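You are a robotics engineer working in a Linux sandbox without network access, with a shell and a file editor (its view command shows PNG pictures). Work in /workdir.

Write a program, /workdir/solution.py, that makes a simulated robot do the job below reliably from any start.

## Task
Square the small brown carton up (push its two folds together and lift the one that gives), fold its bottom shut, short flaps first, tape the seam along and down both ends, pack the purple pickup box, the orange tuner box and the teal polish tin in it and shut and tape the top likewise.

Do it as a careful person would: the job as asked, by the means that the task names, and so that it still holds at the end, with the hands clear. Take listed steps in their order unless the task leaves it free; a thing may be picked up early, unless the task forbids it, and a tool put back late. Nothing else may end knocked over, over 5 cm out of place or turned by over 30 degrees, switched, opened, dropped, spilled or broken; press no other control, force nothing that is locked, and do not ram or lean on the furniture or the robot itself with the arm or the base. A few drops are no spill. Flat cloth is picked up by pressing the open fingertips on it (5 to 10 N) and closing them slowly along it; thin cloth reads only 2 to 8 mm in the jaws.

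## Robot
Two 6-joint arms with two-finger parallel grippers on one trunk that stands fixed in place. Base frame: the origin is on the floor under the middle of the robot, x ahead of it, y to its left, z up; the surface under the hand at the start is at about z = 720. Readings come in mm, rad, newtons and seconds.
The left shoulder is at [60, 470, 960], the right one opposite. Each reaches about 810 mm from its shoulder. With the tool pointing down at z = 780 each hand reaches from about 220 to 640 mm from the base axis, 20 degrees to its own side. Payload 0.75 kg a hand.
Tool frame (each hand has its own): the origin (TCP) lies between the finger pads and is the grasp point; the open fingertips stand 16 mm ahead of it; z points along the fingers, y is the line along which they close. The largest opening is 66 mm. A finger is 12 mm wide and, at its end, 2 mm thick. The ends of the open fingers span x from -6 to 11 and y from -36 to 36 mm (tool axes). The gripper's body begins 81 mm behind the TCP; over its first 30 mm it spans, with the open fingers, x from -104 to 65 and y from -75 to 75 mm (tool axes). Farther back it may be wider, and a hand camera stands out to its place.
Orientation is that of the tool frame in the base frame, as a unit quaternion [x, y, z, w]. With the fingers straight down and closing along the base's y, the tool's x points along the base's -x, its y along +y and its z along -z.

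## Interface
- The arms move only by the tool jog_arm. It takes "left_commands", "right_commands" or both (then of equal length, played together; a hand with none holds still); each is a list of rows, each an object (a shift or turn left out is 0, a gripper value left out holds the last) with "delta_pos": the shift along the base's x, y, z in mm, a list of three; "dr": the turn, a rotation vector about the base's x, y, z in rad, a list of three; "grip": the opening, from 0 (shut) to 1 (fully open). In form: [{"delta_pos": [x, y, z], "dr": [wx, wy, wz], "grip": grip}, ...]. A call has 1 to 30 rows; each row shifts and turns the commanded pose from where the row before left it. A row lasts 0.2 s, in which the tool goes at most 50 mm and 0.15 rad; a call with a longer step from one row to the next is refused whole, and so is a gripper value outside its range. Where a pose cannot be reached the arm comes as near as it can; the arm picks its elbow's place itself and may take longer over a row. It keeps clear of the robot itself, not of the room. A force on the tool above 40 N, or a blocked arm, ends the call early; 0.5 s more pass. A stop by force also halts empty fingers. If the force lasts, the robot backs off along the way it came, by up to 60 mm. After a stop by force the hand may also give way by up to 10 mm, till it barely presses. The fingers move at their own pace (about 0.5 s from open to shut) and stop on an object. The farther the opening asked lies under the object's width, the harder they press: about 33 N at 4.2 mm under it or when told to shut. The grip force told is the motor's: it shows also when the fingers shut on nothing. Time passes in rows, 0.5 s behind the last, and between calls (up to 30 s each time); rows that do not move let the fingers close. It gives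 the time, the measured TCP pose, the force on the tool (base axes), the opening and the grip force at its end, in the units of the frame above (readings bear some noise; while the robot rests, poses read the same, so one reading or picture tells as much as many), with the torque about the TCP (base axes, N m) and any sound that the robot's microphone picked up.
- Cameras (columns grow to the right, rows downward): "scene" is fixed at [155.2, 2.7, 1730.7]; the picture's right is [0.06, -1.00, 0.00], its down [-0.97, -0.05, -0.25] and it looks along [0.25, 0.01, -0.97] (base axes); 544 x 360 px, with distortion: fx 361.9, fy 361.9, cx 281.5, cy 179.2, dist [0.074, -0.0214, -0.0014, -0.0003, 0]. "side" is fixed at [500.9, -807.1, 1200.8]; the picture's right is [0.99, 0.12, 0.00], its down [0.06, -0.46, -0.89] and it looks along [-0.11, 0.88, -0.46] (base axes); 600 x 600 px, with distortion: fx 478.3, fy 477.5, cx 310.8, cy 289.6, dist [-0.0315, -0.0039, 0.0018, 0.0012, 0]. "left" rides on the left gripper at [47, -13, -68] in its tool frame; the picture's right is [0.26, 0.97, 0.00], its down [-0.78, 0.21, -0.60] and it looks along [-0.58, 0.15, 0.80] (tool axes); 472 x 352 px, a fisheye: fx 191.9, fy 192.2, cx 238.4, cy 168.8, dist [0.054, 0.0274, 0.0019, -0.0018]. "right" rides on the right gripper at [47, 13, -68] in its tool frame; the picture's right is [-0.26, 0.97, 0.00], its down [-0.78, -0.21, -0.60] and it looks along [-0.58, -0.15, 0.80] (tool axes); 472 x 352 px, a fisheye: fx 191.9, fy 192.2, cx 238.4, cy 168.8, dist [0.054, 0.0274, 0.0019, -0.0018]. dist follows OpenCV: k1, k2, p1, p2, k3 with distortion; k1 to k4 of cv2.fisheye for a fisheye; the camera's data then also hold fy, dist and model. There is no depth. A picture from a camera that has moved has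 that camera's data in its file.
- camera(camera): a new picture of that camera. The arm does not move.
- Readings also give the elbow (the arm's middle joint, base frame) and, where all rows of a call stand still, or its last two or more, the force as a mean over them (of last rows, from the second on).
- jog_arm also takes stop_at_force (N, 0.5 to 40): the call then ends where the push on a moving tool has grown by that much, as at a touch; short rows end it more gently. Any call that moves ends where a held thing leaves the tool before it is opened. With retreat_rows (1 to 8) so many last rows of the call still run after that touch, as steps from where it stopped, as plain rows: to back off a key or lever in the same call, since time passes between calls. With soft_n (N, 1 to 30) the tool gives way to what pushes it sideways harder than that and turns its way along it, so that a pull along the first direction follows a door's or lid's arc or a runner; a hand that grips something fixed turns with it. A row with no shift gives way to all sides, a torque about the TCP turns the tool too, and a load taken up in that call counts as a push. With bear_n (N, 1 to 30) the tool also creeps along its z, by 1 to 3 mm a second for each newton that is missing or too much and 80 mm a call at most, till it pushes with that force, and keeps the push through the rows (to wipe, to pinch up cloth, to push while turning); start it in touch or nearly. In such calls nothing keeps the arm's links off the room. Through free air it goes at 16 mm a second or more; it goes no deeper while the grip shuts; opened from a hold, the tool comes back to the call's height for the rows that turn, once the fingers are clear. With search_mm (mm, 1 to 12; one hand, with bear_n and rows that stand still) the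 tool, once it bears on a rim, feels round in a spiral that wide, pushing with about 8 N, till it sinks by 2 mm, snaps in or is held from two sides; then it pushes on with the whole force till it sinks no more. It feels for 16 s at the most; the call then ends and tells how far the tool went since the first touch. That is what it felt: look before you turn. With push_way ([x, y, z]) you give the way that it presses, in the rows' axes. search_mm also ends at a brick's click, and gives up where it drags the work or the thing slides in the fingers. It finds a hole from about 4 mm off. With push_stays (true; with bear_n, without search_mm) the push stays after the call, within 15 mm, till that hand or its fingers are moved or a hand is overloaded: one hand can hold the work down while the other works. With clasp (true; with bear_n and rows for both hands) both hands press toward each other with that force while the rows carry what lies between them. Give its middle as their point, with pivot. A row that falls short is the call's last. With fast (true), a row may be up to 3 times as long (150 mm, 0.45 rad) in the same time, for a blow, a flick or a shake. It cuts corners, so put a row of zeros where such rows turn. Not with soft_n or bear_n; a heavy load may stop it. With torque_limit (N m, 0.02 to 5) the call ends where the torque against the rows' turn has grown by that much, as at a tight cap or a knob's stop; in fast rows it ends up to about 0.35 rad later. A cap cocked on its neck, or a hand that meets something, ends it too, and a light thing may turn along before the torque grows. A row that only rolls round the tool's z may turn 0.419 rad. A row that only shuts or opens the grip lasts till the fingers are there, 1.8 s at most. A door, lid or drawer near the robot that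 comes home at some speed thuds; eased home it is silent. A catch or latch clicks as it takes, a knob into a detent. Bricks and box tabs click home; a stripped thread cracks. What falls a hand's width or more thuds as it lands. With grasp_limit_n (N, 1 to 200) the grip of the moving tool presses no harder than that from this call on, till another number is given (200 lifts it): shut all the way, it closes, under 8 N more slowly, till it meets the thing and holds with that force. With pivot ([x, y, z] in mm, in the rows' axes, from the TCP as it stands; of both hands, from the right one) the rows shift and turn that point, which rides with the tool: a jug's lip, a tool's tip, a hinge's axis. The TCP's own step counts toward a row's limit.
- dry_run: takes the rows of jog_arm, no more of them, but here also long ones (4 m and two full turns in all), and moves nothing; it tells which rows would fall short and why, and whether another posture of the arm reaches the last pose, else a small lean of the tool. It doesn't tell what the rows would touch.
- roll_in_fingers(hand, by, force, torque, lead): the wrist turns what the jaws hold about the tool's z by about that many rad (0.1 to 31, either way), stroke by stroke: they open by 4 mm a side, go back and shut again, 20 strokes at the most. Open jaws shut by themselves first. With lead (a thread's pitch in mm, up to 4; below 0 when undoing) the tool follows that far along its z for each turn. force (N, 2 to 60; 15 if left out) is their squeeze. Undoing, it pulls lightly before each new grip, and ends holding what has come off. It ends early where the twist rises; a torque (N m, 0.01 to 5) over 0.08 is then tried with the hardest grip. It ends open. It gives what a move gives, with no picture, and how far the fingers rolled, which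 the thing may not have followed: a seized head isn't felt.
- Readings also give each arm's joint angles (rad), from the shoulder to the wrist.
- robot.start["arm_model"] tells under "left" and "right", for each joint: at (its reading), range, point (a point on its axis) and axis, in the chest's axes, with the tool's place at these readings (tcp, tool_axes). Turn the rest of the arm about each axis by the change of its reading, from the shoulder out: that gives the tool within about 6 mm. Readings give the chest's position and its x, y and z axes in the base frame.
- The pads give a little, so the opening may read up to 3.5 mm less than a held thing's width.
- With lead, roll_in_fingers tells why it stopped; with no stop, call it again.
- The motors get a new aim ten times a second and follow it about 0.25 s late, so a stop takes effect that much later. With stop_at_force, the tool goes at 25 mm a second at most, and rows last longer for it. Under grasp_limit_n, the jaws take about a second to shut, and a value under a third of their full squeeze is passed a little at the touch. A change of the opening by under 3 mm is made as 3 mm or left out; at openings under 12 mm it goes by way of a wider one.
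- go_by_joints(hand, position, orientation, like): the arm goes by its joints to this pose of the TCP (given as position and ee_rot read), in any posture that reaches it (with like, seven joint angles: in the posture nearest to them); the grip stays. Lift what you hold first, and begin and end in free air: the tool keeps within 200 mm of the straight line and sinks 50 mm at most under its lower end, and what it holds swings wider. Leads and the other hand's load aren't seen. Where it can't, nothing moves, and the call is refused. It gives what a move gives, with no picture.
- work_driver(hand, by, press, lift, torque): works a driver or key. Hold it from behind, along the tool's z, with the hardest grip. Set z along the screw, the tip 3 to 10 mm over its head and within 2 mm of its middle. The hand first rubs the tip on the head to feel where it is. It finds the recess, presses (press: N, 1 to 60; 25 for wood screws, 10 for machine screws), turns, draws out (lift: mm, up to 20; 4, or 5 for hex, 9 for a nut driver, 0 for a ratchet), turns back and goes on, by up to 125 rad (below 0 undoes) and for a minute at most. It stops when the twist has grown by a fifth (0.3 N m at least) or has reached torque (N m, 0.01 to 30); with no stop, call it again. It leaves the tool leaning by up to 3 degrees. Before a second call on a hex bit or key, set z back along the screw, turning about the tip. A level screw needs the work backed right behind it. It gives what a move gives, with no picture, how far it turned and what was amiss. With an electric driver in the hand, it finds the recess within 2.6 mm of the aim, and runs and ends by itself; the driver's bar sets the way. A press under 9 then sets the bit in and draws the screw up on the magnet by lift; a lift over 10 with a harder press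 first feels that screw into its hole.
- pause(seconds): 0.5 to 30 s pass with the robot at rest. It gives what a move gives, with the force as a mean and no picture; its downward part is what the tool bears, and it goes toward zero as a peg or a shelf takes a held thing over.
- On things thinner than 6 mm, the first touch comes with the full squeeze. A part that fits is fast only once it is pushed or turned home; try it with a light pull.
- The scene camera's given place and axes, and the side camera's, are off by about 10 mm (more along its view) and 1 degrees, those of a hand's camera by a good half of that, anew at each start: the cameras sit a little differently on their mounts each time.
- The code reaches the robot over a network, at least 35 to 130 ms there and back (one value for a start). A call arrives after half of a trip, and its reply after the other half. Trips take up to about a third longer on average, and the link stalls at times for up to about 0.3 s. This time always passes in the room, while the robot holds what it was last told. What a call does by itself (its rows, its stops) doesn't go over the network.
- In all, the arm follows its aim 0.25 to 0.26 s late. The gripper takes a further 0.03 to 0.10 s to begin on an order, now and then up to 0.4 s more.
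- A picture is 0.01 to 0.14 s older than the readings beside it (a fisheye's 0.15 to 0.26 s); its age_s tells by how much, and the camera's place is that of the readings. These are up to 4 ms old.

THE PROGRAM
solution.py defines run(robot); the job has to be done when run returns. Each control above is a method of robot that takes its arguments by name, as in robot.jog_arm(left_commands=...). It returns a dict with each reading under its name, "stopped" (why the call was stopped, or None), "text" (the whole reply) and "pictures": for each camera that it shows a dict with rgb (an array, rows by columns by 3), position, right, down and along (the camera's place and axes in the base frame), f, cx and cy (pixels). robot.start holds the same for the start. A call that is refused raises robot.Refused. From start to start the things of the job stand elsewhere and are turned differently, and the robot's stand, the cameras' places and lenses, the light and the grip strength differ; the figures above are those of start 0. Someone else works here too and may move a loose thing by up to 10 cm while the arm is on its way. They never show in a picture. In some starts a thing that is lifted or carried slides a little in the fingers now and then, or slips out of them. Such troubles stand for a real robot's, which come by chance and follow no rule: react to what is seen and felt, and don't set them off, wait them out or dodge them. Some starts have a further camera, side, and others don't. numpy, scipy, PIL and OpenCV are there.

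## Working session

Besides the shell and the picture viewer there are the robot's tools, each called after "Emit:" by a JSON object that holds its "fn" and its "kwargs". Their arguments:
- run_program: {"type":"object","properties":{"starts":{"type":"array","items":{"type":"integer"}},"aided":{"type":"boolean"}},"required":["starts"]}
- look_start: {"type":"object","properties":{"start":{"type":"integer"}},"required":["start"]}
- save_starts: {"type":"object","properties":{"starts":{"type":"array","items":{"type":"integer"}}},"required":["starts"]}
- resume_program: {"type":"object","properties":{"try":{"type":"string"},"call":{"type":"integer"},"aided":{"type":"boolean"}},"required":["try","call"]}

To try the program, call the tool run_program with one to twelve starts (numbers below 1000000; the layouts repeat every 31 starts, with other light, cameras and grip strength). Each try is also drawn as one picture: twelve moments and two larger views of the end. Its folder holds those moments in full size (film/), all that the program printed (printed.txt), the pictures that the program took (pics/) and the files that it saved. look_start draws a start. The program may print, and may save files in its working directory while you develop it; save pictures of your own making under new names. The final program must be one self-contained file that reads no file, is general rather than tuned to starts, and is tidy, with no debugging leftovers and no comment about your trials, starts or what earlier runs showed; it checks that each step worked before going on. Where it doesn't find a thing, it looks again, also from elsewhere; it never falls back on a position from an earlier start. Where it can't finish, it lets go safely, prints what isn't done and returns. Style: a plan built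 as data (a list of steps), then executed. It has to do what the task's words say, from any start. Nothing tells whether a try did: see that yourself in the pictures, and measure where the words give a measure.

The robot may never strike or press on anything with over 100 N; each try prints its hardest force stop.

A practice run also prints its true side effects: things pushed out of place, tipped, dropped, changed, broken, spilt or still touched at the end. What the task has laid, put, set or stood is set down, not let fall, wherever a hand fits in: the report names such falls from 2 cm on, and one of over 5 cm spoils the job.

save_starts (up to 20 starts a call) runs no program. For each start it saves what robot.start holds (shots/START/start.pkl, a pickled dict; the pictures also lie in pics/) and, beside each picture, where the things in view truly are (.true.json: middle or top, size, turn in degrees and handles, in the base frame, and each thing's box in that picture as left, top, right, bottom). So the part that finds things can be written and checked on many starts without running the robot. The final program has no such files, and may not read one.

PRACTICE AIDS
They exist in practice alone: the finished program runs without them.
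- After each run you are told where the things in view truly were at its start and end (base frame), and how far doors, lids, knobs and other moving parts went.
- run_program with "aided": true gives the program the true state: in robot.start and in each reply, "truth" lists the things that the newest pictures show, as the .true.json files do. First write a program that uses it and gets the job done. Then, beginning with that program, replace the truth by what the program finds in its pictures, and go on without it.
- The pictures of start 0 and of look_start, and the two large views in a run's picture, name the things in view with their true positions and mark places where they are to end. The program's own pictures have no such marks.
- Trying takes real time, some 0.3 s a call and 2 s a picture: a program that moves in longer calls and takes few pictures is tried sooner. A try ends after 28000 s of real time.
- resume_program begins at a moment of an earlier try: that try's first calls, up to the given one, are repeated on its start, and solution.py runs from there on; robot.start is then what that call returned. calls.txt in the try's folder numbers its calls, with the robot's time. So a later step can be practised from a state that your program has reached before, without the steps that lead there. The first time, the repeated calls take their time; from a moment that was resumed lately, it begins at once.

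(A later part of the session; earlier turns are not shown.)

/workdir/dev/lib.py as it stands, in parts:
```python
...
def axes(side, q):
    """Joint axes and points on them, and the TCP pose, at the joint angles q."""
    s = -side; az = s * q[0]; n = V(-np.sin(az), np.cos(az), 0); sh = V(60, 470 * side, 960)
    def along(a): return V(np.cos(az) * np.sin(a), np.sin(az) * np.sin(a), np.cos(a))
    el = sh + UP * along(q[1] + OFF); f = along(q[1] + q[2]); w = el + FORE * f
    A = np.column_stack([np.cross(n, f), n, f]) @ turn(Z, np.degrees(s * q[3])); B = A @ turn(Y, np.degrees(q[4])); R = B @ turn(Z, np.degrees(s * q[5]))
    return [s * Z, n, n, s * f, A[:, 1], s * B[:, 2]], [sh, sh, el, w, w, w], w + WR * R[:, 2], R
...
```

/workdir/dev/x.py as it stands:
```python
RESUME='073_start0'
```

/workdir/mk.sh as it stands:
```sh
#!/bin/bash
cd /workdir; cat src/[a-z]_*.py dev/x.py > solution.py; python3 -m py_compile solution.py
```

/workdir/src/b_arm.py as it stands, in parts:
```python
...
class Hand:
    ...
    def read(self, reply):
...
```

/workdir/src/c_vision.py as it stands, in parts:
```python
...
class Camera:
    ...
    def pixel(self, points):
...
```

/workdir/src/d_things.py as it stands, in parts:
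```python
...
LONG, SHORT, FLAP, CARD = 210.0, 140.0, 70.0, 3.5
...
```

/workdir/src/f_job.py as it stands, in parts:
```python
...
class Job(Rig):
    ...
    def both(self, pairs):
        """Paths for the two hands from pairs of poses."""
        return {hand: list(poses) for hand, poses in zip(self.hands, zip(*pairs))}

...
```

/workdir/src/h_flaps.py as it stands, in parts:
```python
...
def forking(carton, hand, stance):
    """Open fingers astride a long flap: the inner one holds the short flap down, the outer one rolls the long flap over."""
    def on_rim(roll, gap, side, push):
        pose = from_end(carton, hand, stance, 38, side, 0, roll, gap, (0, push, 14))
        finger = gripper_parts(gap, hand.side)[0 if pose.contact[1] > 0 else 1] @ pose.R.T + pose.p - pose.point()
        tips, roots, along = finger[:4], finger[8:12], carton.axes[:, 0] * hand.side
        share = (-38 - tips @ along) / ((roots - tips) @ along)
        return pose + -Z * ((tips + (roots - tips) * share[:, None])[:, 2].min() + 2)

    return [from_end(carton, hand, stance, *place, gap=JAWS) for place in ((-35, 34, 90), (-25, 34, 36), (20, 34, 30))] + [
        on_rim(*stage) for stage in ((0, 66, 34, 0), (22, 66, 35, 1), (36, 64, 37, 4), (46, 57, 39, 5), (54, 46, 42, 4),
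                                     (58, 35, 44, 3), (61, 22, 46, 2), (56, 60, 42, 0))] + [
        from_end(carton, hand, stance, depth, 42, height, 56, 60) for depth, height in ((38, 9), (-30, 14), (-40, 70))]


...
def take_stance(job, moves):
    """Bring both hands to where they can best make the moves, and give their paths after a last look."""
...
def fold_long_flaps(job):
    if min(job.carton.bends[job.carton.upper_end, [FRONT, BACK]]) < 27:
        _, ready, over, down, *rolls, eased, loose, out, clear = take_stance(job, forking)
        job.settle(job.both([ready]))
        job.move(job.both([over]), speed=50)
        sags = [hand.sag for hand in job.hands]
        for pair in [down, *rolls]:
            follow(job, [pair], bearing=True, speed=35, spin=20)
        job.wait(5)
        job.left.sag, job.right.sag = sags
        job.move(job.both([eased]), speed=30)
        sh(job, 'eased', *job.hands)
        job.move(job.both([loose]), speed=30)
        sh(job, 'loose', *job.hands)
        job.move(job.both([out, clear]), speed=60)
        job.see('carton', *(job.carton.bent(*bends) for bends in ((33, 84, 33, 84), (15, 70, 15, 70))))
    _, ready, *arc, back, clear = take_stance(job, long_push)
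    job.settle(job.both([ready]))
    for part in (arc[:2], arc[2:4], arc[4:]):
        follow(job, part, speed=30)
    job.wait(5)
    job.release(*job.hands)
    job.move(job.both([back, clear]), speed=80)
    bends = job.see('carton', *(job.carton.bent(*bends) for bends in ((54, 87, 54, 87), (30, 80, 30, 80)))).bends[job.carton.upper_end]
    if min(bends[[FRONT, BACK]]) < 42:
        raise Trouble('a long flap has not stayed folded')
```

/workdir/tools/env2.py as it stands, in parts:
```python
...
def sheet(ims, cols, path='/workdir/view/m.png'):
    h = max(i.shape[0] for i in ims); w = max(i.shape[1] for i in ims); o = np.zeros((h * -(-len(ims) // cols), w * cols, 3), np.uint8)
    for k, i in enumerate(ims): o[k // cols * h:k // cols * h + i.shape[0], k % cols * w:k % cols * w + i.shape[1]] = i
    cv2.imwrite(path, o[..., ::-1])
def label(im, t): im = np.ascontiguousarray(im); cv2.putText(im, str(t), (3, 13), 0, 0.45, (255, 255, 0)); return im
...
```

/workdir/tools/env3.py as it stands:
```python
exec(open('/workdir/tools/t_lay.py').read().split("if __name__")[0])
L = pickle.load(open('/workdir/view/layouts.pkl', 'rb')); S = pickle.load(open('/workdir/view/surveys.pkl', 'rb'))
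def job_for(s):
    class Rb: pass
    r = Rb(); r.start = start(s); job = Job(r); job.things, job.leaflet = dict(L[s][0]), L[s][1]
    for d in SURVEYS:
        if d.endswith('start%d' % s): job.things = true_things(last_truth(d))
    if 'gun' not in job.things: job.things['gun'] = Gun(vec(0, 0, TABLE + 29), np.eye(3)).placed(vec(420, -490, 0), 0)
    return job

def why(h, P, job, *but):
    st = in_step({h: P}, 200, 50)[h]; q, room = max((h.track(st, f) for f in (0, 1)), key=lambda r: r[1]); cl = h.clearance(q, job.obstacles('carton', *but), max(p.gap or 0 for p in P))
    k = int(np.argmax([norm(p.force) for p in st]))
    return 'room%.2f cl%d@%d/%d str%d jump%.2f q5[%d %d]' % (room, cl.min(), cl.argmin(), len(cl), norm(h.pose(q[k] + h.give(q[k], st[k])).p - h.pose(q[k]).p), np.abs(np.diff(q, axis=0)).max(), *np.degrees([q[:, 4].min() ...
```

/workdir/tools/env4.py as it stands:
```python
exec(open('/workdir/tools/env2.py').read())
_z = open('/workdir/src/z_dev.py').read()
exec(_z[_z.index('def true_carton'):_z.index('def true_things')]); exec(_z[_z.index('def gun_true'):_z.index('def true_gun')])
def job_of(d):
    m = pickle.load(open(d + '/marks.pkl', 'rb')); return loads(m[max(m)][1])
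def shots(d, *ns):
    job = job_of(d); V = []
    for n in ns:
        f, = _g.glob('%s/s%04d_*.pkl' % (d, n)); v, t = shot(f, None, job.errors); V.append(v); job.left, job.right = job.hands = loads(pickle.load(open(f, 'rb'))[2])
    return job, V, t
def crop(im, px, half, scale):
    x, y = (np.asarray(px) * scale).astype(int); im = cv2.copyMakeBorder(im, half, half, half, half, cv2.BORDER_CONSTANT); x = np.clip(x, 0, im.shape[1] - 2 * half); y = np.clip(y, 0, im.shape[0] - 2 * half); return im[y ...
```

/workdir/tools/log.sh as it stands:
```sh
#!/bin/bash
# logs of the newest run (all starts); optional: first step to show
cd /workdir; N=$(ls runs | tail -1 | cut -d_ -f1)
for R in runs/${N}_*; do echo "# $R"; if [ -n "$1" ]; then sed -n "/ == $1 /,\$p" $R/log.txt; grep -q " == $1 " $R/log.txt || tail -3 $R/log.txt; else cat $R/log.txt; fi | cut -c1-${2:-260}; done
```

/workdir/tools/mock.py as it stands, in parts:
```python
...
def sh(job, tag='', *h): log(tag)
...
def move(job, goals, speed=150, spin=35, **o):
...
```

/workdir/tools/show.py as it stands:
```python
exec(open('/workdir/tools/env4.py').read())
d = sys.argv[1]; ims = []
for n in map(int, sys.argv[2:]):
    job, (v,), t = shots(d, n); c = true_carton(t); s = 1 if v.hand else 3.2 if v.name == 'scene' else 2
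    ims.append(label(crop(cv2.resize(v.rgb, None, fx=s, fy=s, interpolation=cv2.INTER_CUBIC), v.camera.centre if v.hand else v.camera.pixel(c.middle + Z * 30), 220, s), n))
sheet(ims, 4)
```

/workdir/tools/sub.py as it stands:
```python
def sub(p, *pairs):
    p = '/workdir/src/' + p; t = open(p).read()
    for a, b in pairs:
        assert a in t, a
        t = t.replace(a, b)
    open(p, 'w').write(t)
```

```bash
cd /workdir; tools/log.sh 12
```

```text
# runs/074_start0
509 == 12 pack the tin t932
513  look tin m0.40 n78 err [-1 -2 0]
513  spot [295 45 0] (0, 0, 0) 0.00 0.00
518  look tin m0.61 n120 err [0 1 0]
520  look tin m0.71 n80 err [0 1 0]
523 astride l e[-1 -1 -2] f[0 0 1] o66 in [-2 0 15] C [-235 278] z [729.0, 779.0] tilt 0 dy43 C[415 -196] d-53 
524 held l e[-3 0 -5] f[-1 1 4] o50 in [-3 -1 12] C [-236 279] z [729.0, 779.0] tilt 0 dy43 C[415 -196] d-53 
526 low l e[0 1 0] f[0 0 0] o50 in [-3 0 15] C [-266 51] z [730.0, 781.0] tilt 1 dy42 C[415 -196] d-53 
529 down l e[2 -2 3] f[-3 5 5] o50 in [-3 0 15] C [-264 52] z [720.0, 770.0] tilt 0 dy42 C[415 -196] d-53 
530 open l e[1 -1 2] f[-1 3 1] o66 in [-4 0 13] C [-264 52] z [720.0, 770.0] tilt 0 dy42 C[415 -196] d-53 
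536  look tin m0.60 n43 err [0 0 0]
541  look tin m0.44 n80 err [-2 2 0]
543  look tin m0.51 n80 err [-3 0 0]
547 astride r e[1 -1 3] f[-3 -3 2] o66 in [3 -1 29] C [-263 52] z [720.0, 770.0] tilt 0 dy-18 C[415 -196] d-53 
548 held r e[2 1 3] f[0 -1 0] o50 in [4 -1 29] C [-264 53] z [720.0, 770.0] tilt 0 dy-18 C[415 -196] d-53 
551 over r e[1 0 0] f[3 2 -1] o50 in [4 4 27] C [-7 31] z [903.0, 953.0] tilt 0 dy-18 C[415 -196] d-53 
554 low r e[0 1 0] f[-2 -2 0] o50 in [4 2 26] C [-5 31] z [742.0, 793.0] tilt 0 dy-18 C[415 -196] d-53 
557 down r e[-1 0 3] f[0 0 -1] o50 in [4 2 25] C [-4 26] z [723.0, 774.0] tilt 1 dy-18 C[415 -196] d-53 
558 open r e[-1 -2 3] f[0 0 0] o64 in [2 4 26] C [-4 26] z [724.0, 774.0] tilt 0 dy-18 C[415 -196] d-53 
562  look carton m0.58 n226 err [-1 -1 0] th0 [1 0 0 1] C[415 -195 772] d-53 th86
564  look tin m0.51 n37 err [-7 0 0]
564 == 13 fold the short top flaps t1007
568  look carton m0.64 n151 err [-2 -1 -1] th-1 [0 -1 2 2] C[415 -196 772] d-53 th87
572 near l e[5 2 4] f[-6 9 4] o40 r e[5 -6 2] f[-1 -2 3] o40 C[416 -197 772] d-53 th87
573 shoved l e[-1 -2 1] f[3 0 -3] o39 r e[6 -9 3] f[4 -6 -4] o40 C[387 -139 772] d-56 th87
579  look carton m0.60 n204 err [-1 0 -1] th0 [0 -1 0 1] C[388 -138 772] d-55 th87
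582  stances (0, 54) (0, 54)
587  look carton m0.66 n387 err [-1 0 -1] th-1 [-1 -1 0 1] C[389 -138 772] d-55 th87
591  l e[-2 0 -1] f[-4 6 3] o0 r e[1 0 1] f[6 -2 2] o0 C[389 -138 772] d-55 th87 T[0 31 1 26]
592  l e[-1 2 -2] f[-3 6 5] o0 r e[2 -2 2] f[1 -2 5] o0 C[389 -138 772] d-55 th87 T[0 64 1 72]
593  l e[2 1 0] f[1 -1 4] o0 r e[0 -1 1] f[-2 0 4] o0 C[389 -138 772] d-55 th87 T[0 99 1 108]
600  look carton m0.58 n227 err [-1 -1 0] th0 [0 1 1 67] C[388 -138 772] d-55 th87 T[0 58 1 0]
600 == 14 fold the long top flaps t1091
606  stances (-8, 60) (-8, 48)
611  look carton m0.58 n484 err [-1 -1 0] th0 [0 1 1 -2] C[389 -138 772] d-55 th87 T[0 58 1 64] B[90 90 90 0]
615  l e[0 3 -5] f[-1 4 18] r e[-6 -4 -15] f[0 2 12] C[389 -138 772] d-55 th87 T[0 125 1 114] B[90 90 90 0]
616  l e[0 2 0] f[-4 3 18] o65 r e[-3 2 -8] f[4 4 9] C[389 -138 772] d-55 th87 T[0 114 1 101] B[90 90 90 0]
617  l e[-1 0 1] f[-9 8 24] o64 r e[1 5 2] f[6 4 15] o65 C[389 -138 772] d-55 th87 T[9 102 3 94] B[90 90 90 0]
618  l e[-3 0 0] f[-6 4 22] o55 r e[1 4 3] f[10 9 14] o55 C[389 -139 772] d-55 th87 T[20 92 16 88] B[90 90 90 0]
619  l e[-2 -2 1] f[-9 10 24] o44 r e[3 0 2] f[9 6 13] o45 C[389 -140 772] d-56 th87 T[31 88 30 88] B[90 90 90 0]
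620  l e[-2 -3 0] f[-8 5 20] o33 r e[4 -1 1] f[7 2 22] o33 C[389 -141 772] d-56 th87 T[42 88 41 88] B[90 90 90 0]
621  l e[-9 -8 6] f[-8 6 24] o26 r e[10 -6 6] f[12 1 28] o23 C[388 -143 772] d-58 th87 T[46 88 43 88] B[90 90 90 0]
623  ! stopped in row 2 (left hand): the force on the tool passed its limit at 54 N (the readings are from after the 
623 FAILED Trouble('stopped in row 2 (left hand): the force on the tool passed its limit at 54 N (the readings are from after the stop); the commanded pose is now the measured one') [('fold_long_flaps', 1701), ('move', 358), ('send', 353)] [(573, 'purple picku
628  l e[3 1 -2] f[0 2 3] o36 r e[0 0 0] f[2 0 10] o59 C[389 -146 772] d-58 th87 T[24 88 33 88] B[90 90 90 0]
```

```bash
cd /workdir; python3 tools/show.py runs/074_start0 625 626 627 628; grep -A14 "== 4 " runs/068_start0/log.txt | cut -c1-170
```

```text
176 == 4 fold the long bottom flaps t354
180  stances (8, 48) (-8, 48)
185  look carton m0.59 n529 err [-1 -2 0] th1 [1 2 0 -2] C[388 -133 841] d-55 th89 B[-1 62 0 68]
189  l e[4 3 -6] f[0 1 15] r e[-4 -3 -14] f[2 1 12] C[387 -133 841] d-56 th89 B[-1 125 0 122]
190  l e[5 2 -3] f[2 0 17] r e[-4 3 -12] f[-7 -1 11] C[388 -133 841] d-56 th89 B[-1 124 0 122]
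191  l e[-2 -1 3] f[3 -7 13] r e[-2 7 -2] f[4 5 13] C[384 -133 841] d-56 th88 T[3 0 -2 0] B[-1 112 0 113]
192  l e[-7 -3 2] f[-1 -10 12] o64 r e[-3 7 4] f[5 8 16] o64 C[382 -134 841] d-57 th89 T[3 0 -2 0] B[3 102 4 107]
193  l e[-9 -5 1] f[-5 -4 21] o56 r e[-2 6 3] f[5 9 16] o56 C[382 -134 841] d-58 th89 B[15 94 15 102]
194  l e[-10 -5 0] f[-1 -9 20] o44 r e[1 3 2] f[7 7 14] o44 C[383 -134 841] d-59 th90 B[28 85 28 96]
195  l e[-7 -3 1] f[-4 -8 20] o33 r e[2 -1 1] f[6 8 14] o33 C[386 -133 841] d-61 th90 B[40 86 40 94]
196  ! stopped in row 1 (left hand): the held thing left the tool; the commanded pose is now the measured one 
197  l e[-9 -4 1] f[-2 -9 19] o23 r e[3 -3 1] f[6 6 10] o24 C[386 -132 841] d-61 th90 B[50 87 50 92]
198  l e[-8 -3 0] f[-9 -1 18] o23 r e[3 -3 0] f[7 4 8] o24 C[386 -132 841] d-61 th90 T[-3 0 2 0] B[50 87 50 92]
202 loose l e[11 3 -3] f[0 0 -2] o60 r e[4 0 4] f[-1 0 -1] o60 C[400 -129 841] d-65 th91 B[26 85 26 85]
209  look carton m0.48 n288 err [-1 -2 0] th1 [1 0 28 87] C[398 -126 841] d-66 th90 B[26 83 0 0]
```

View /workdir/view/m.png

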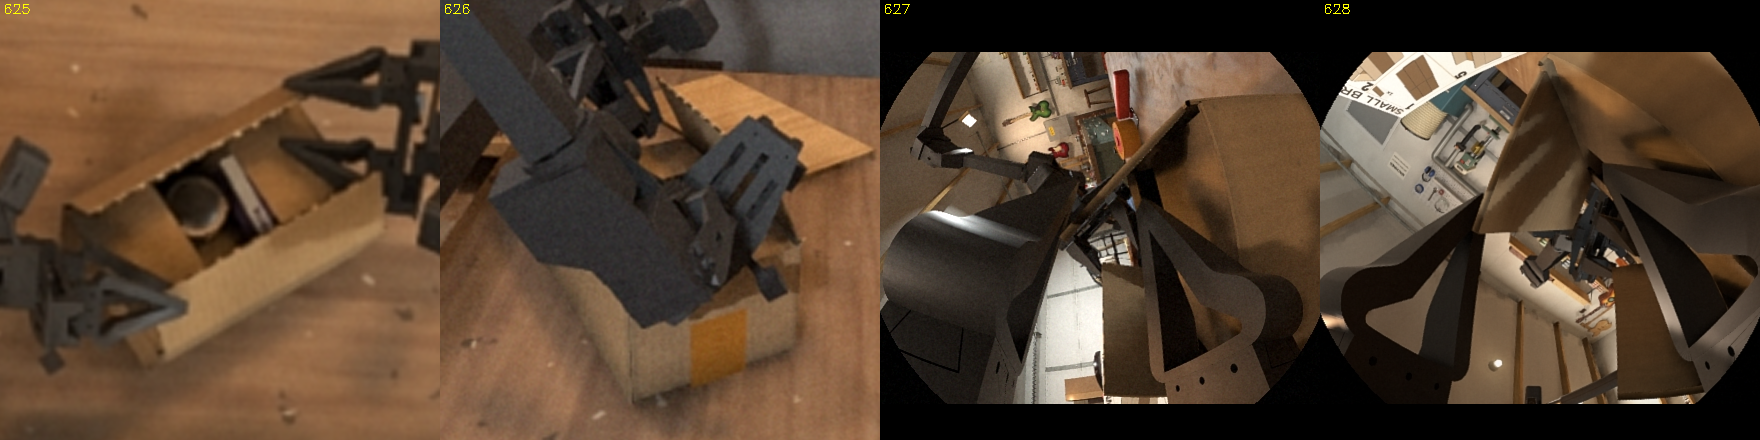

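```bash
cd /workdir; python3 - <<'E'
exec(open('tools/sub.py').read())
sub('h_flaps.py', ("def on_rim(roll, gap, side, push):", "def on_rim(roll, gap, side, push, down=14):"),
("(0, push, 14))", "(0, push, down))"),
("(61, 22, 46, 2), (56, 60, 42, 0))]", "(61, 24, 46, 2), (61, 24, 46, 0, 0), (60, 36, 45, 0, 0),\n                                     (58, 48, 43, 0, 0), (56, 60, 42, 0, 0))]"),
("""        _, ready, over, down, *rolls, eased, loose, out, clear = take_stance(job, forking)
""", """        _, ready, over, *rolls, loose, out, clear = take_stance(job, forking)
"""),
("for pair in [down, *rolls]:", "for pair in rolls[:-4]:"),
("""        job.move(job.both([eased]), speed=30)
        sh(job, 'eased', *job.hands)
""", """        for pair in rolls[-4:]:
            job.move(job.both([pair]), speed=40)
            sh(job, 'eased', *job.hands)
"""))
E
echo "RESUME='074_start0'" > dev/x.py; ./mk.sh; A=15 python3 tools/mock.py 0 7 16
```

```text
0 TROUBLE fetch the tape gun the right hand has no room for its next move [('fetch_gun', 161), ('take_gun', 91), ('reach', 92)]
0 | []
7 TROUBLE put the tape gun back the gun is not to be seen [('put_gun_back', 123), ('find_again', 160), ('find', 155)]
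7 | [147]
16 TROUBLE put the tape gun back the gun is not to be seen [('put_gun_back', 123), ('find_again', 160), ('find', 155)]
16 | [150] ('5', 'right', 'LIMIT', '[101]') ('5', 'right', 'LIMIT', '[103]') ('5', 'right', 'LIMIT', '[104]') ('5', 'right', 'LIMIT', '[91]') ('5', 'right', 'LIMIT', '[94]') ('5', 'right', 'LIMIT', '[95]') ('5', 'right', 'LIMIT', '[96]') ('5', 'right', 'LIMIT', '[97]') ('8', 'right', 'LIMIT', '[112]') ('8', 'right', 'LIMIT', '[113]') ('8', 'right', 'LIMIT', '[115]') ('8', 'right', 'LIMIT', '[116]') ('8', 'right', 'LIMIT', '[118]') ('8', 'right', 'LIMIT', '[120]') ('8', 'right', 'LIMIT', '[121]') ('8', 'right', 'LIMIT', '[123]')
```

Emit:
{"fn": "resume_program", "kwargs": {"try": "074_start0", "call": 600, "aided": true}}

```text
start 0: the program ran to its end; ended at 1416 s after 182 calls; force stops 0; side effects: tape gun is still touched; picture: runs/075_start0/film.png
truly, at the start (base frame, mm): small brown carton middle [357.0, -93.0, 722.0], turned -82.0 degrees; purple pickup box middle [366.0, 298.0, 749.0], turned 46.0 degrees; small brown carton inside top [313.0, -99.0, 793.0], turned -82.0 degrees; orange tuner box middle [431.0, 228.0, 751.0], turned 39.0 degrees; teal polish tin middle [496.0, 158.0, 754.0], turned 43.0 degrees; small brown carton left wall middle [352.0, -58.0, 728.0], turned to 2.0 degrees (shut 90.0, open 0.0); order board middle [431.0, 228.0, 724.0], turned 43.0 degrees; small brown carton left bottom flap middle [270.0, -70.0, 728.0], turned to 0.0 degrees (shut 90.0, open 0.0); small brown carton front bottom flap middle [271.0, -105.0, 722.0], turned to 0.0 degrees (shut 90.0, open 0.0); small brown carton left top flap middle [433.0, -46.0, 728.0], turned to 0.0 degrees (shut 90.0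, open 0.0); small brown carton front top flap middle [442.0, -80.0, 722.0], turned to 0.0 degrees (shut 90.0, open 0.0); small brown carton back wall middle [377.0, -231.0, 731.0], turned to 178.0 degrees (shut 90.0, open 0.0); small brown carton back bottom flap middle [291.0, -243.0, 731.0], turned to 0.0 degrees (shut 90.0, open 0.0); small brown carton back top flap middle [462.0, -219.0, 731.0], turned to 0.0 degrees (shut 90.0, open 0.0); small brown carton right wall middle [382.0, -266.0, 724.0], turned to 2.0 degrees (shut 90.0, open 0.0); small brown carton right bottom flap middle [300.0, -278.0, 724.0], turned to -0.0 degrees (shut 90.0, open 0.0)
truly, at the end (base frame, mm): small brown carton middle [338.0, -193.0, 772.0], turned 129.0 degrees; red tape gun middle [470.0, -550.0, 923.0], turned -21.0 degrees; blue flannel middle [680.0, -601.0, 737.0], its own corners [[650.0, -528.0, 721.0], [606.0, -628.0, 722.0], [703.0, -697.0, 727.0], [754.0, -521.0, 723.0]], 30% lying open; small brown carton left top flap middle [436.0, -202.0, 819.0], turned to 90.0 degrees (shut 90.0, open 0.0); small brown carton left wall middle [459.0, -229.0, 772.0], turned to 87.4 degrees (shut 90.0, open 0.0); small brown carton front top flap middle [366.0, -170.0, 823.0], turned to 90.3 degrees (shut 90.0, open 0.0)
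truly, parts that move: small brown carton left wall turns from 90 (shut) to 0 (open) degrees: 2 at the start, 2 to 87.4 on the way, 87.4 at the end; small brown carton left bottom flap turns from 90 (shut) to 0 (open) degrees: 0 at the start, 0 to 89.8 on the way, 89.7 at the end; small brown carton front bottom flap turns from 90 (shut) to 0 (open) degrees: 0 at the start, 0 to 90.2 on the way, 90 at the end; small brown carton left top flap turns from 90 (shut) to 0 (open) degrees: 0 at the start, 0 to 125 on the way, 90 at the end; small brown carton front top flap turns from 90 (shut) to 0 (open) degrees: 0 at the start, 0 to 90.4 on the way, 90.3 at the end; small brown carton back wall turns from 90 (shut) to 0 (open) degrees: 178 at the start, 92.6 to 178 on the way, 92.6 at the end; small brown carton back bottom flap turns from 90 (shut) to 0 (open) degrees: 0 at the start, 0 to 90.2 on the way, 90 at the end; small brown carton back top flap turns from 90 (shut) to 0 (open) degrees: 0 at the start, -0.4 to 90.3 on the way, 90.3 at the end
```

```bash
cd /workdir; tools/log.sh 14 200
```

```text
# runs/075_start0
600 == 14 fold the long top flaps t1091
606  stances (-8, 60) (-8, 48)
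611  look carton m0.61 n480 err [-1 -1 0] th0 [0 1 1 -2] C[389 -138 772] d-55 th87 T[0 58 1 64]
615  l e[1 3 -6] f[-2 3 18] r e[-6 -3 -15] f[0 1 11] C[389 -138 772] d-55 th87 T[0 125 1 114]
616  l e[0 1 0] f[-2 3 19] o65 r e[-4 3 -8] f[4 4 9] C[389 -138 772] d-55 th87 T[0 114 1 101]
617  l e[-1 0 1] f[-7 6 24] o64 r e[0 5 1] f[6 4 16] o65 C[389 -138 772] d-55 th87 T[9 103 4 92]
618  l e[-2 0 0] f[-8 3 26] o54 r e[1 4 3] f[10 8 15] o55 C[389 -138 772] d-55 th87 T[20 93 17 88]
619  l e[-1 -2 1] f[-10 12 25] o44 r e[3 0 3] f[9 5 13] o45 C[389 -141 772] d-56 th87 T[31 88 31 88]
620  l e[-2 -2 1] f[-7 7 22] o33 r e[4 -1 1] f[7 3 18] o34 C[389 -141 772] d-56 th87 T[42 88 41 88]
621  l e[-9 -7 5] f[-8 6 22] o27 r e[10 -5 6] f[12 3 26] o25 C[388 -143 772] d-57 th87 T[45 88 42 88]
623 eased l e[-10 -7 3] f[-4 0 0] o24 r e[10 -4 6] f[4 1 -2] o24 C[388 -143 772] d-57 th87 T[42 88 42 88]
624 eased l e[-7 -4 -1] f[0 -3 -1] o37 r e[7 -3 4] f[0 -1 -1] o36 C[387 -143 772] d-58 th87 T[33 88 36 88]
625 eased l e[-2 -1 -3] f[2 -2 -2] o48 r e[2 0 2] f[0 -1 -2] o48 C[388 -143 772] d-58 th87 T[24 88 27 88]
626 eased l e[-1 -1 -4] f[1 -3 -2] o60 r e[2 1 1] f[0 0 -3] o60 C[388 -143 772] d-58 th87 T[24 88 22 88]
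627 loose l e[-3 -1 -1] f[-2 3 2] o60 r e[3 1 1] f[1 1 -2] o60 C[388 -143 772] d-58 th87 T[24 88 22 88]
636  look carton m0.43 n239 err [-1 -2 0] th-1 [4 -1 3 3] C[388 -143 772] d-58 th87 T[24 88 22 88]
639  stances (0, 54) (0, 54)
644  look carton m0.54 n479 err [-1 -1 0] th-1 [1 0 1 4] C[388 -143 772] d-58 th87 T[24 88 22 88]
648  l e[-6 1 -10] f[0 -7 0] o0 r e[1 -1 1] f[6 4 -1] o0 C[388 -143 772] d-58 th87 T[32 88 35 88]
649  l e[-15 -7 -2] f[-6 0 9] o0 r e[2 -1 6] f[8 5 3] o0 C[388 -143 772] d-58 th87 T[53 89 50 89]
650  l e[-14 -6 0] f[-3 2 16] o0 r e[0 -3 1] f[3 1 6] o0 C[388 -143 772] d-58 th87 T[86 90 90 90]
658  look carton m0.57 n222 err [-1 -2 -1] th-1 [2 -1 2 3] C[388 -143 772] d-58 th87 T[50 89 52 89]
658 == 15 fetch the tape gun t1193
662  look carton m0.58 n181 err [-1 -1 -1] th-1 [2 0 0 3] C[388 -143 772] d-58 th87 T[50 89 52 89] B[90 0 90 90]
666 near l e[2 2 2] f[-4 6 3] o40 r e[3 -4 -2] f[-2 -2 2] o40 C[388 -143 772] d-58 th87 T[50 89 52 89] B[90 0 90 90]
667 shoved l e[9 5 -1] f[4 2 0] o40 r e[2 -2 -2] f[-3 -6 1] o40 C[392 -144 772] d-53 th87 T[50 89 52 89] B[90 0 90 90]
673  look carton m0.58 n227 err [1 -1 0] th-1 [2 0 1 3] C[391 -145 772] d-53 th87 T[50 89 52 89]
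677  look carton m0.59 n171 err [-1 -1 -1] th0 [2 0 2 2] C[392 -144 772] d-53 th87 T[50 89 52 89] B[90 0 90 90]
681 near l e[1 2 2] f[-6 7 4] o40 r e[2 -4 0] f[-2 -2 1] o40 C[393 -144 772] d-53 th87 T[50 89 52 89] B[90 0 90 90]
682 shoved l e[7 4 0] f[4 1 -2] o39 r e[2 -3 -1] f[-2 -5 1] o40 C[392 -145 772] d-51 th87 T[50 89 52 89] B[90 0 90 90]
688  look carton m0.57 n225 err [1 -1 0] th-1 [2 0 1 4] C[391 -145 772] d-52 th87 T[50 89 52 89]
694  look gun m0.49 n274 err [-4 3 0]
701 grasped 0 -1 R[-457 -258 -76] L90 t57 y0 in [8 4 -3] [1 -41 -2] e[5 0 3] f[-1 1 0] o22 C[392 -145] d-51 [50 52]
703 raised R[-496 -235 -83] L37 t36 y-41 in [16 5 -5] [-1 -6 -1] e[1 1 0] f[4 -2 1] o22 C[392 -145] d-51 [0 52]
706 ready R[-179 -24 25] L-11 t6 y-2 in [22 -7 -2] [-1 -6 0] e[1 -1 -7] f[-3 4 -4] o22 C[393 -145] d-51 [50 52]
706 == 16 tape the top from its near end t1302
711  look carton m0.53 n325 err [-1 -2 0] th-1 [1 0 2 3] C[392 -145 772] d-51 th87 T[50 89 52 89]
715 held (0, 42) l e[-3 1 1] f[5 -8 20] C[392 -145 772] d-51 th87
717 (-150 22 -15) R[-138 -24 2] L-16 t6 y-3 in [23 -6 -2] [-2 -6 0] e[0 -1 -2] f[0 1 -6] o22 C[392 -145] d-51 
721  look carton m0.56 n135 err [-1 -1 -1] th0 [0 0 0 0] C[392 -145 772] d-51 th87
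724  look gun m0.87 n0 roller err [-3 1 -1] [1 1 0]
725 (-140 -56 -15) R[-139 -4 -59] L-16 t1 y0 in [23 -6 -2] [0 -6 0] e[1 -2 0] f[-1 1 -3] o22 C[392 -145] d-51 
726 (-124 -56 -15) R[-124 -3 -62] L-16 t1 y0 in [24 -5 -1] [-1 -6 0] e[2 0 -2] f[-3 3 -5] o22 C[392 -145] d-51 
727  ! heard: rip
727 (-120 -56 -15 8) R[-120 0 -66] L-16 t1 y4 in [25 -6 -1] [-6 -7 12] e[1 -1 -3] f[-11 3 -5] o25 C[392 -145] d-51 
728  ! heard: rip, snap, rip
728 (-120 -20 -15 8) R[-121 1 -31] L-15 t1 y2 in [26 -6 0] [-8 -7 13] e[4 2 0] f[-6 0 -8] o25 C[392 -144] d-52 
729  ! heard: rip
729 (-120 2 -12 5) R[-119 -3 -7] L-11 t1 y0 in [26 -7 0] [-8 -8 12] e[15 3 3] f[-4 0 -7] o25 C[392 -144] d-52 
730 (-118 14 -9 2) R[-115 9 4] L-9 t-2 y1 in [29 -6 1] [-1 -3 3] e[10 2 2] f[-2 0 -5] o22 C[392 -144] d-52 
731 (-110 20 -6 1) R[-102 9 12] L-7 t-2 y1 in [29 -6 1] [-1 -3 1] e[9 2 2] f[-2 4 -3] o22 C[392 -144] d-52 
732  ! heard: rip
732 (-100 11 -4 1 6) R[-102 8 12] L-3 t-2 y0 in [29 -6 1] [-1 -3 0] e[2 4 10] f[-1 2 7] o22 C[392 -144] d-52 
733  ! heard: rip, rip
733 (-60 11 0 2 6) R[-54 6 12] L-2 t-2 y-3 in [29 -6 1] [-4 -3 0] e[8 3 10] f[-2 3 6] o22 C[392 -144] d-52 
734  ! heard: rip
734 (-12 11 0 2 6) R[-8 11 12] L-2 t-3 y1 in [30 -5 2] [-1 -3 0] e[6 5 10] f[-1 2 7] o22 C[392 -144] d-52 
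735 (-12 11 0 0 5) R[-10 7 12] L-1 t-2 y-1 in [29 -6 2] [-2 -4 0] e[6 4 10] f[2 0 3] o22 C[392 -144] d-52 
739 == 17 tape the top down its far end t1342
747 held (-45, 60, -45) l e[2 3 0] f[1 1 27] o0 C[392 -144 772] d-51 th87
748  ! heard: rip, rip
748 (40 11 10 2 6) R[38 5 11] L10 t0 y2 in [29 -6 1] [2 -6 0] e[0 6 9] f[-2 -1 9] o22 C[392 -144] d-52 
749  ! heard: rip
749 (70 11 28 2 6) R[58 1 11] L30 t0 y1 in [29 -6 0] [0 -6 2] e[-7 1 7] f[-3 -2 6] o22 C[392 -144] d-52 
750  ! heard: rip
750 (88 11 45 1 6) R[73 -1 10] L47 t0 y2 in [27 -7 -1] [0 -6 3] e[-7 -1 2] f[-4 -3 3] o22 C[392 -144] d-52 
751  ! heard: rip
751 (104 11 53 1 5) R[91 -1 11] L55 t0 y2 in [26 -7 -1] [0 -6 4] e[-2 -1 -1] f[-4 -3 2] o22 C[392 -144] d-52 
752 (114 10 53 1 2) R[103 3 11] L56 t0 y1 in [26 -7 -2] [1 -6 2] e[1 3 -1] f[-4 -4 -2] o22 C[392 -144] d-52 
753 (130 0 53 1) R[119 4 1] L56 t1 y0 in [26 -7 -2] [0 -6 1] e[2 2 -2] f[-3 -4 -4] o22 C[392 -144] d-52 
754 (130 -8 53 1) R[121 2 -7] L56 t1 y0 in [27 -7 -2] [0 -6 1] e[3 1 -1] f[1 -1 -3] o22 C[392 -144] d-52 
755  look gun m0.81 n0 roller err [-5 -2 -3] [2 0 -2]
758 (130 -8 53 1) R[130 -3 -14] L53 t1 y1 in [28 -7 -2] [0 -6 1] e[1 0 1] f[2 0 -6] o22 C[392 -144] d-52 
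759  ! heard: rip
759 (120 -8 54 -3) R[120 -3 -11] L55 t3 y-2 in [28 -6 -1] [2 -7 -5] e[5 1 0] f[10 4 -4] o23 C[392 -144] d-52 
760 (120 -8 54 -8) R[121 -8 -14] L54 t3 y0 in [28 -6 -1] [7 -9 -11] e[1 1 2] f[12 3 -4] o25 C[392 -144] d-52 
761  ! heard: rip
761 (120 -35 54 -8 1) R[121 -12 -39] L54 t2 y2 in [28 -5 -1] [10 -10 -12] e[-3 -1 8] f[10 0 -2] o25 C[392 -144] d-52 
762  ! heard: rip
762 (120 -62 48 -8 1) R[121 -14 -68] L48 t2 y1 in [29 -5 -1] [10 -10 -12] e[-2 -3 5] f[13 2 -4] o25 C[392 -144] d-52 
767  ! heard: snap
767 (120 -62 41 -7) R[121 -15 -68] L42 t3 y0 in [30 -5 -1] [9 -10 -12] e[-3 -3 6] f[12 3 -6] o26 C[392 -144] d-52 
768 (120 -61 34 -7) R[123 -15 -60] L36 t3 y-2 in [31 -5 0] [9 -10 -12] e[-1 -2 12] f[14 2 -4] o26 C[392 -144] d-52 
769 (123 -60 26 -6) R[128 -12 -53] L28 t2 y-2 in [31 -4 0] [10 -10 -12] e[-1 1 18] f[11 2 0] o26 C[392 -144] d-52 
769  heard snap
770 (160 -50 25) R[183 -1 -60] L18 t-1 y4 in [34 -3 1] [5 -5 -7] e[-5 -2 7] f[-3 -3 -5] o23 C[392 -144] d-52 
771 (160 60 20) R[184 3 48] L13 t-1 y3 in [34 -5 2] [4 -5 -6] e[-5 1 4] f[0 1 -6] o23 C[392 -144] d-52 
775 == 18 put the tape gun back t1403
777  ! right hand out of reach, approached as far as the arm can: row 18 (row 18: joint 6 at its end (1 is at the shoulder); short by 8.0 mm and 0.052 rad)
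777 FAILED Trouble('a pose was out of reach') [('put_gun_back', 1830), ('move', 358), ('send', 353)] 
782  l e[0 -1 -3] f[1 0 0] r e[0 0 0] f[5 -1 -3] o21 C[392 -145 772] d-51 th87 T[0 90 90 0]
```

View /workdir/runs/075_start0/film.png

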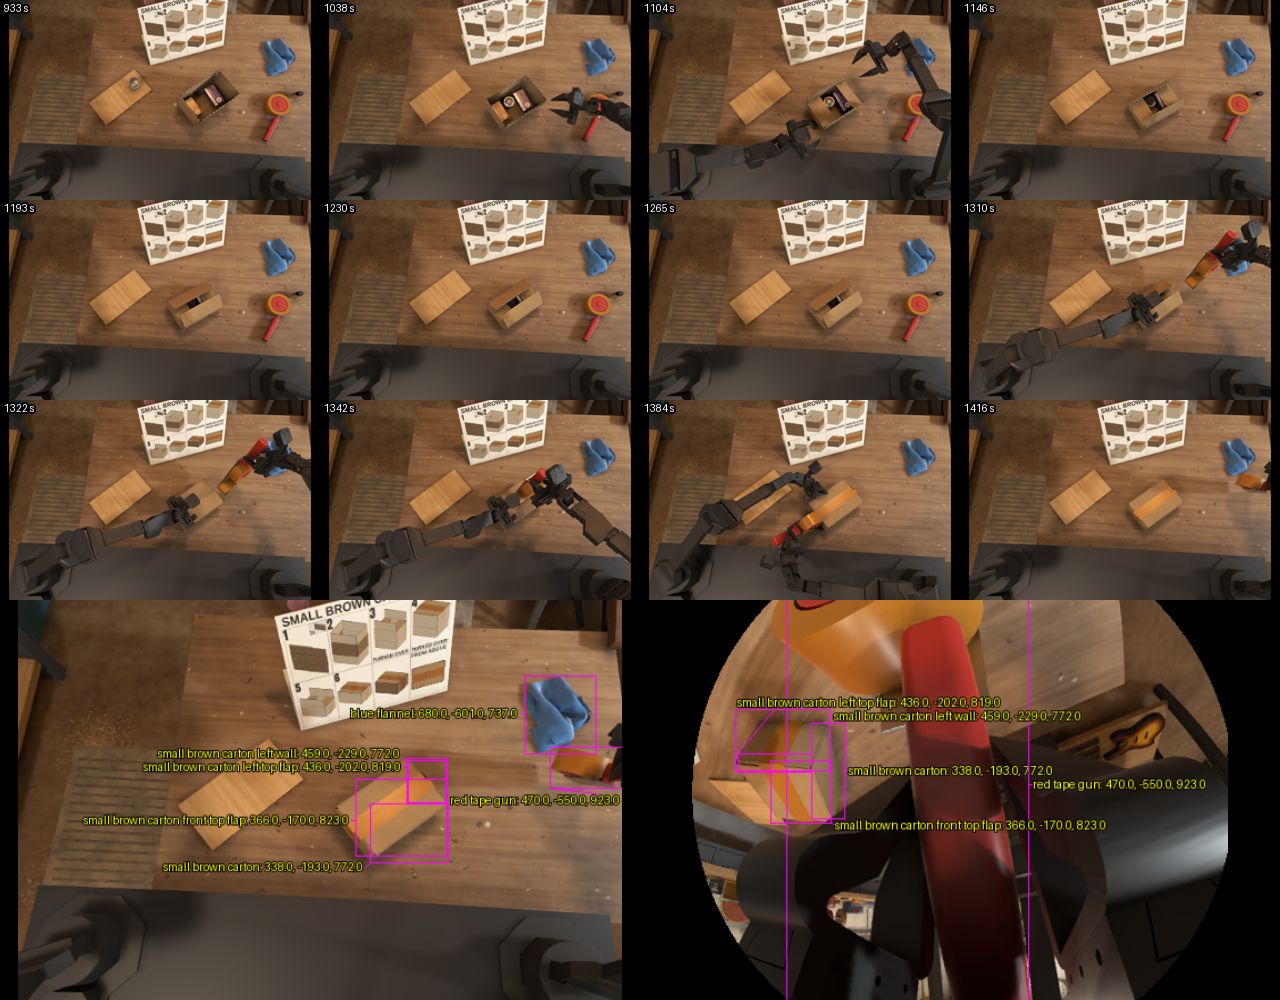

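```bash
cd /workdir; ls runs/075_start0 | grep "^s07" | paste -sd' '; python3 tools/show.py runs/075_start0 738 739 765 766 779 780 782 781
```

```text
s0709_scene.pkl s0710_side.pkl s0711_left.pkl s0719_scene.pkl s0720_side.pkl s0721_left.pkl s0723_scene.pkl s0724_left.pkl s0737_scene.pkl s0738_side.pkl s0739_left.pkl s0755_scene.pkl s0764_scene.pkl s0765_side.pkl s0766_left.pkl s0779_scene.pkl s0780_side.pkl s0781_left.pkl s0782_right.pkl
```

View /workdir/view/m.png

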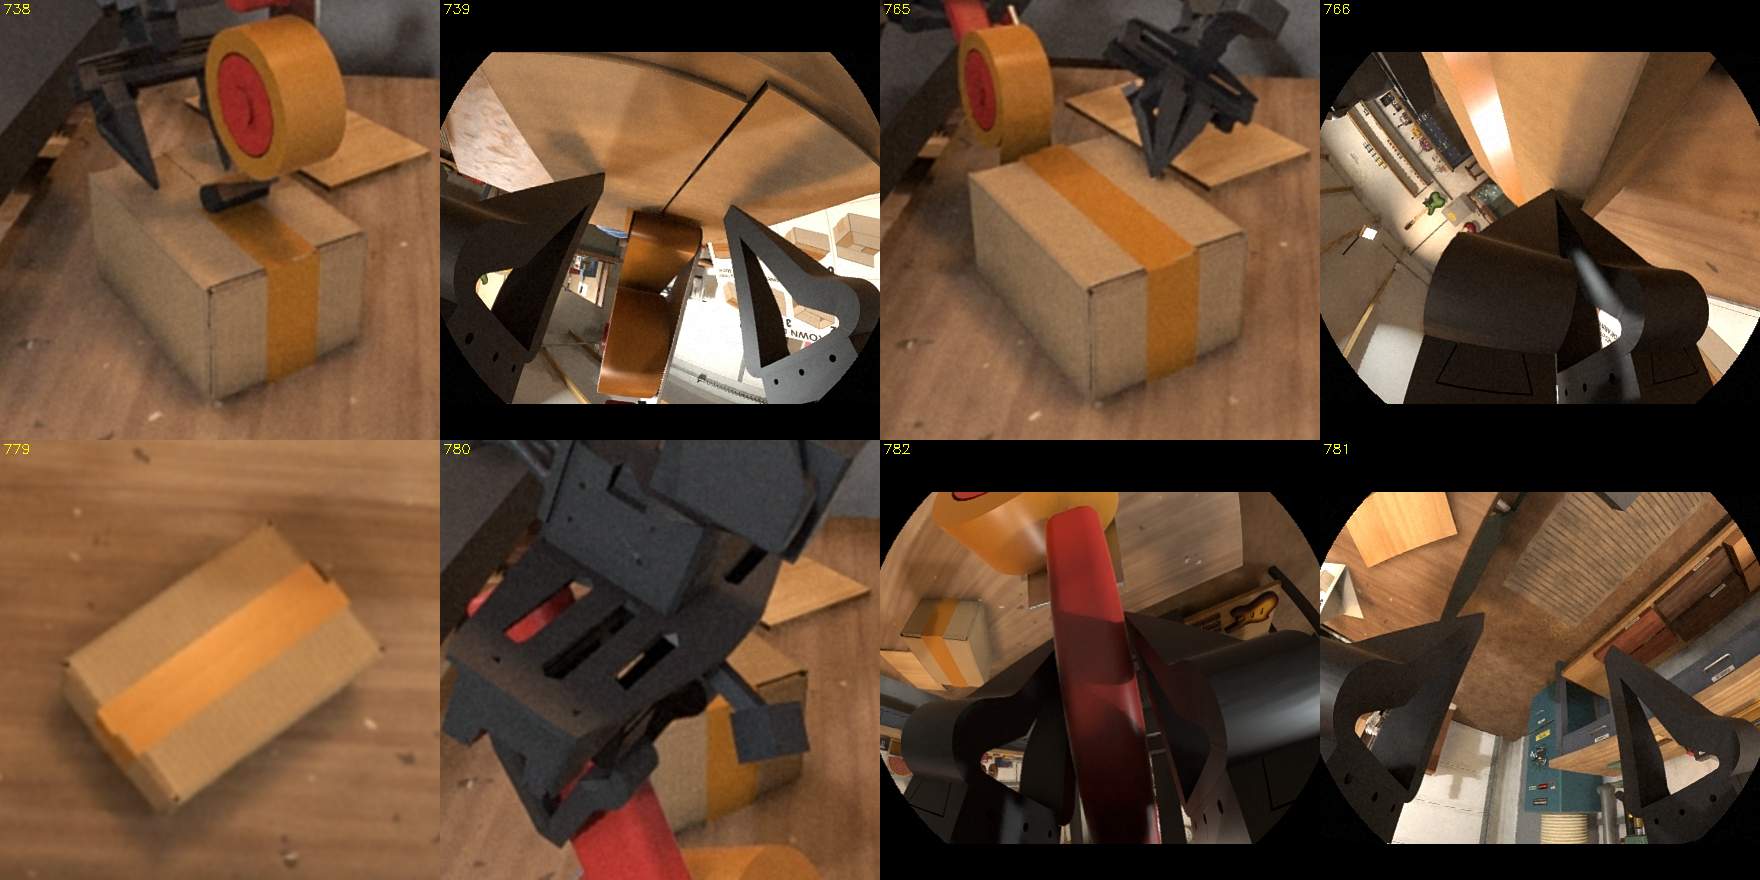

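```bash
cd /workdir; grep -n -A1 "snap" runs/0[4-7]*/log.txt | cut -c1-190 | tail -40; cat > tools/zoom.py <<'E'
exec(open('/workdir/tools/env4.py').read())
# zoom.py DIR n... : both end walls and the top, rectified
d = sys.argv[1]; ims = []
for n in map(int, sys.argv[2:]):
    job, (v,), t = shots(d, n); c = job.carton
    for e in (1, -1):
        a, h = np.meshgrid(np.arange(-80, 80, 0.5), np.arange(65, -65, -0.5))
        P = c.middle + c.axes[:, 0] * e * (LONG / 2 + 2) + a[..., None] * np.cross(Z, c.axes[:, 0] * e) + h[..., None] * Z
        if (v.camera.place - P[0, 0]) @ c.axes[:, 0] * e > 10:
            px = v.camera.pixel(P).astype(np.float32); ims.append(label(cv2.remap(v.rgb, px[..., 0], px[..., 1], cv2.INTER_CUBIC), '%d %s' % (n, 'near' if e > 0 else 'far')))
sheet(ims, 4)
E
python3 tools/zoom.py runs/075_start0 710 720 738 765
```

```text
runs/041_start8/log.txt:20:   ! 233 None ['heard: snap']
runs/041_start8/log.txt-21-233 (119 -60 35 (-7, 0)) off[ 15. -88.  46.] roller [124.   2. -57.] lean 37 tilt 5 yaw -2 hand [178.  96.  35.] fR [ 8. -6.] fL [ 3. 20.] [ 375. -114.  841.] kb=9
--
runs/069_start0/log.txt:29:304  ! heard: snap
runs/069_start0/log.txt-30-304 (88 11 45 1 6) R[-86 -95 5] L53 t6 y-11 in [30 -6 2] [-8 4 11] e[-16 1 2] f[-5 -2 1] o24 C[393 14] d-52 
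--
runs/071_start0/log.txt:54:323  ! heard: snap
runs/071_start0/log.txt-55-323 (120 -62 41 -7) R[122 -16 -69] L41 t3 y2 in [25 -5 -1] [10 -8 -12] e[-5 1 6] f[12 3 -4] o26 C[387 -142] d-49 
--
runs/071_start0/log.txt:58:325  heard snap
runs/071_start0/log.txt-59-326 (160 -50 25) R[179 15 -65] L19 t-5 y-1 in [31 -4 1] [2 1 -5] e[-4 -1 3] f[-3 -3 -5] o23 C[387 -142] d-49 
--
runs/075_start0/log.txt:47:728  ! heard: rip, snap, rip
runs/075_start0/log.txt-48-728 (-120 -20 -15 8) R[-121 1 -31] L-15 t1 y2 in [26 -6 0] [-8 -7 13] e[4 2 0] f[-6 0 -8] o25 C[392 -144] d-52 
--
runs/075_start0/log.txt:82:767  ! heard: snap
runs/075_start0/log.txt-83-767 (120 -62 41 -7) R[121 -15 -68] L42 t3 y0 in [30 -5 -1] [9 -10 -12] e[-3 -3 6] f[12 3 -6] o26 C[392 -144] d-52 
--
runs/075_start0/log.txt:86:769  heard snap
runs/075_start0/log.txt-87-770 (160 -50 25) R[183 -1 -60] L18 t-1 y4 in [34 -3 1] [5 -5 -7] e[-5 -2 7] f[-3 -3 -5] o23 C[392 -144] d-52 
```

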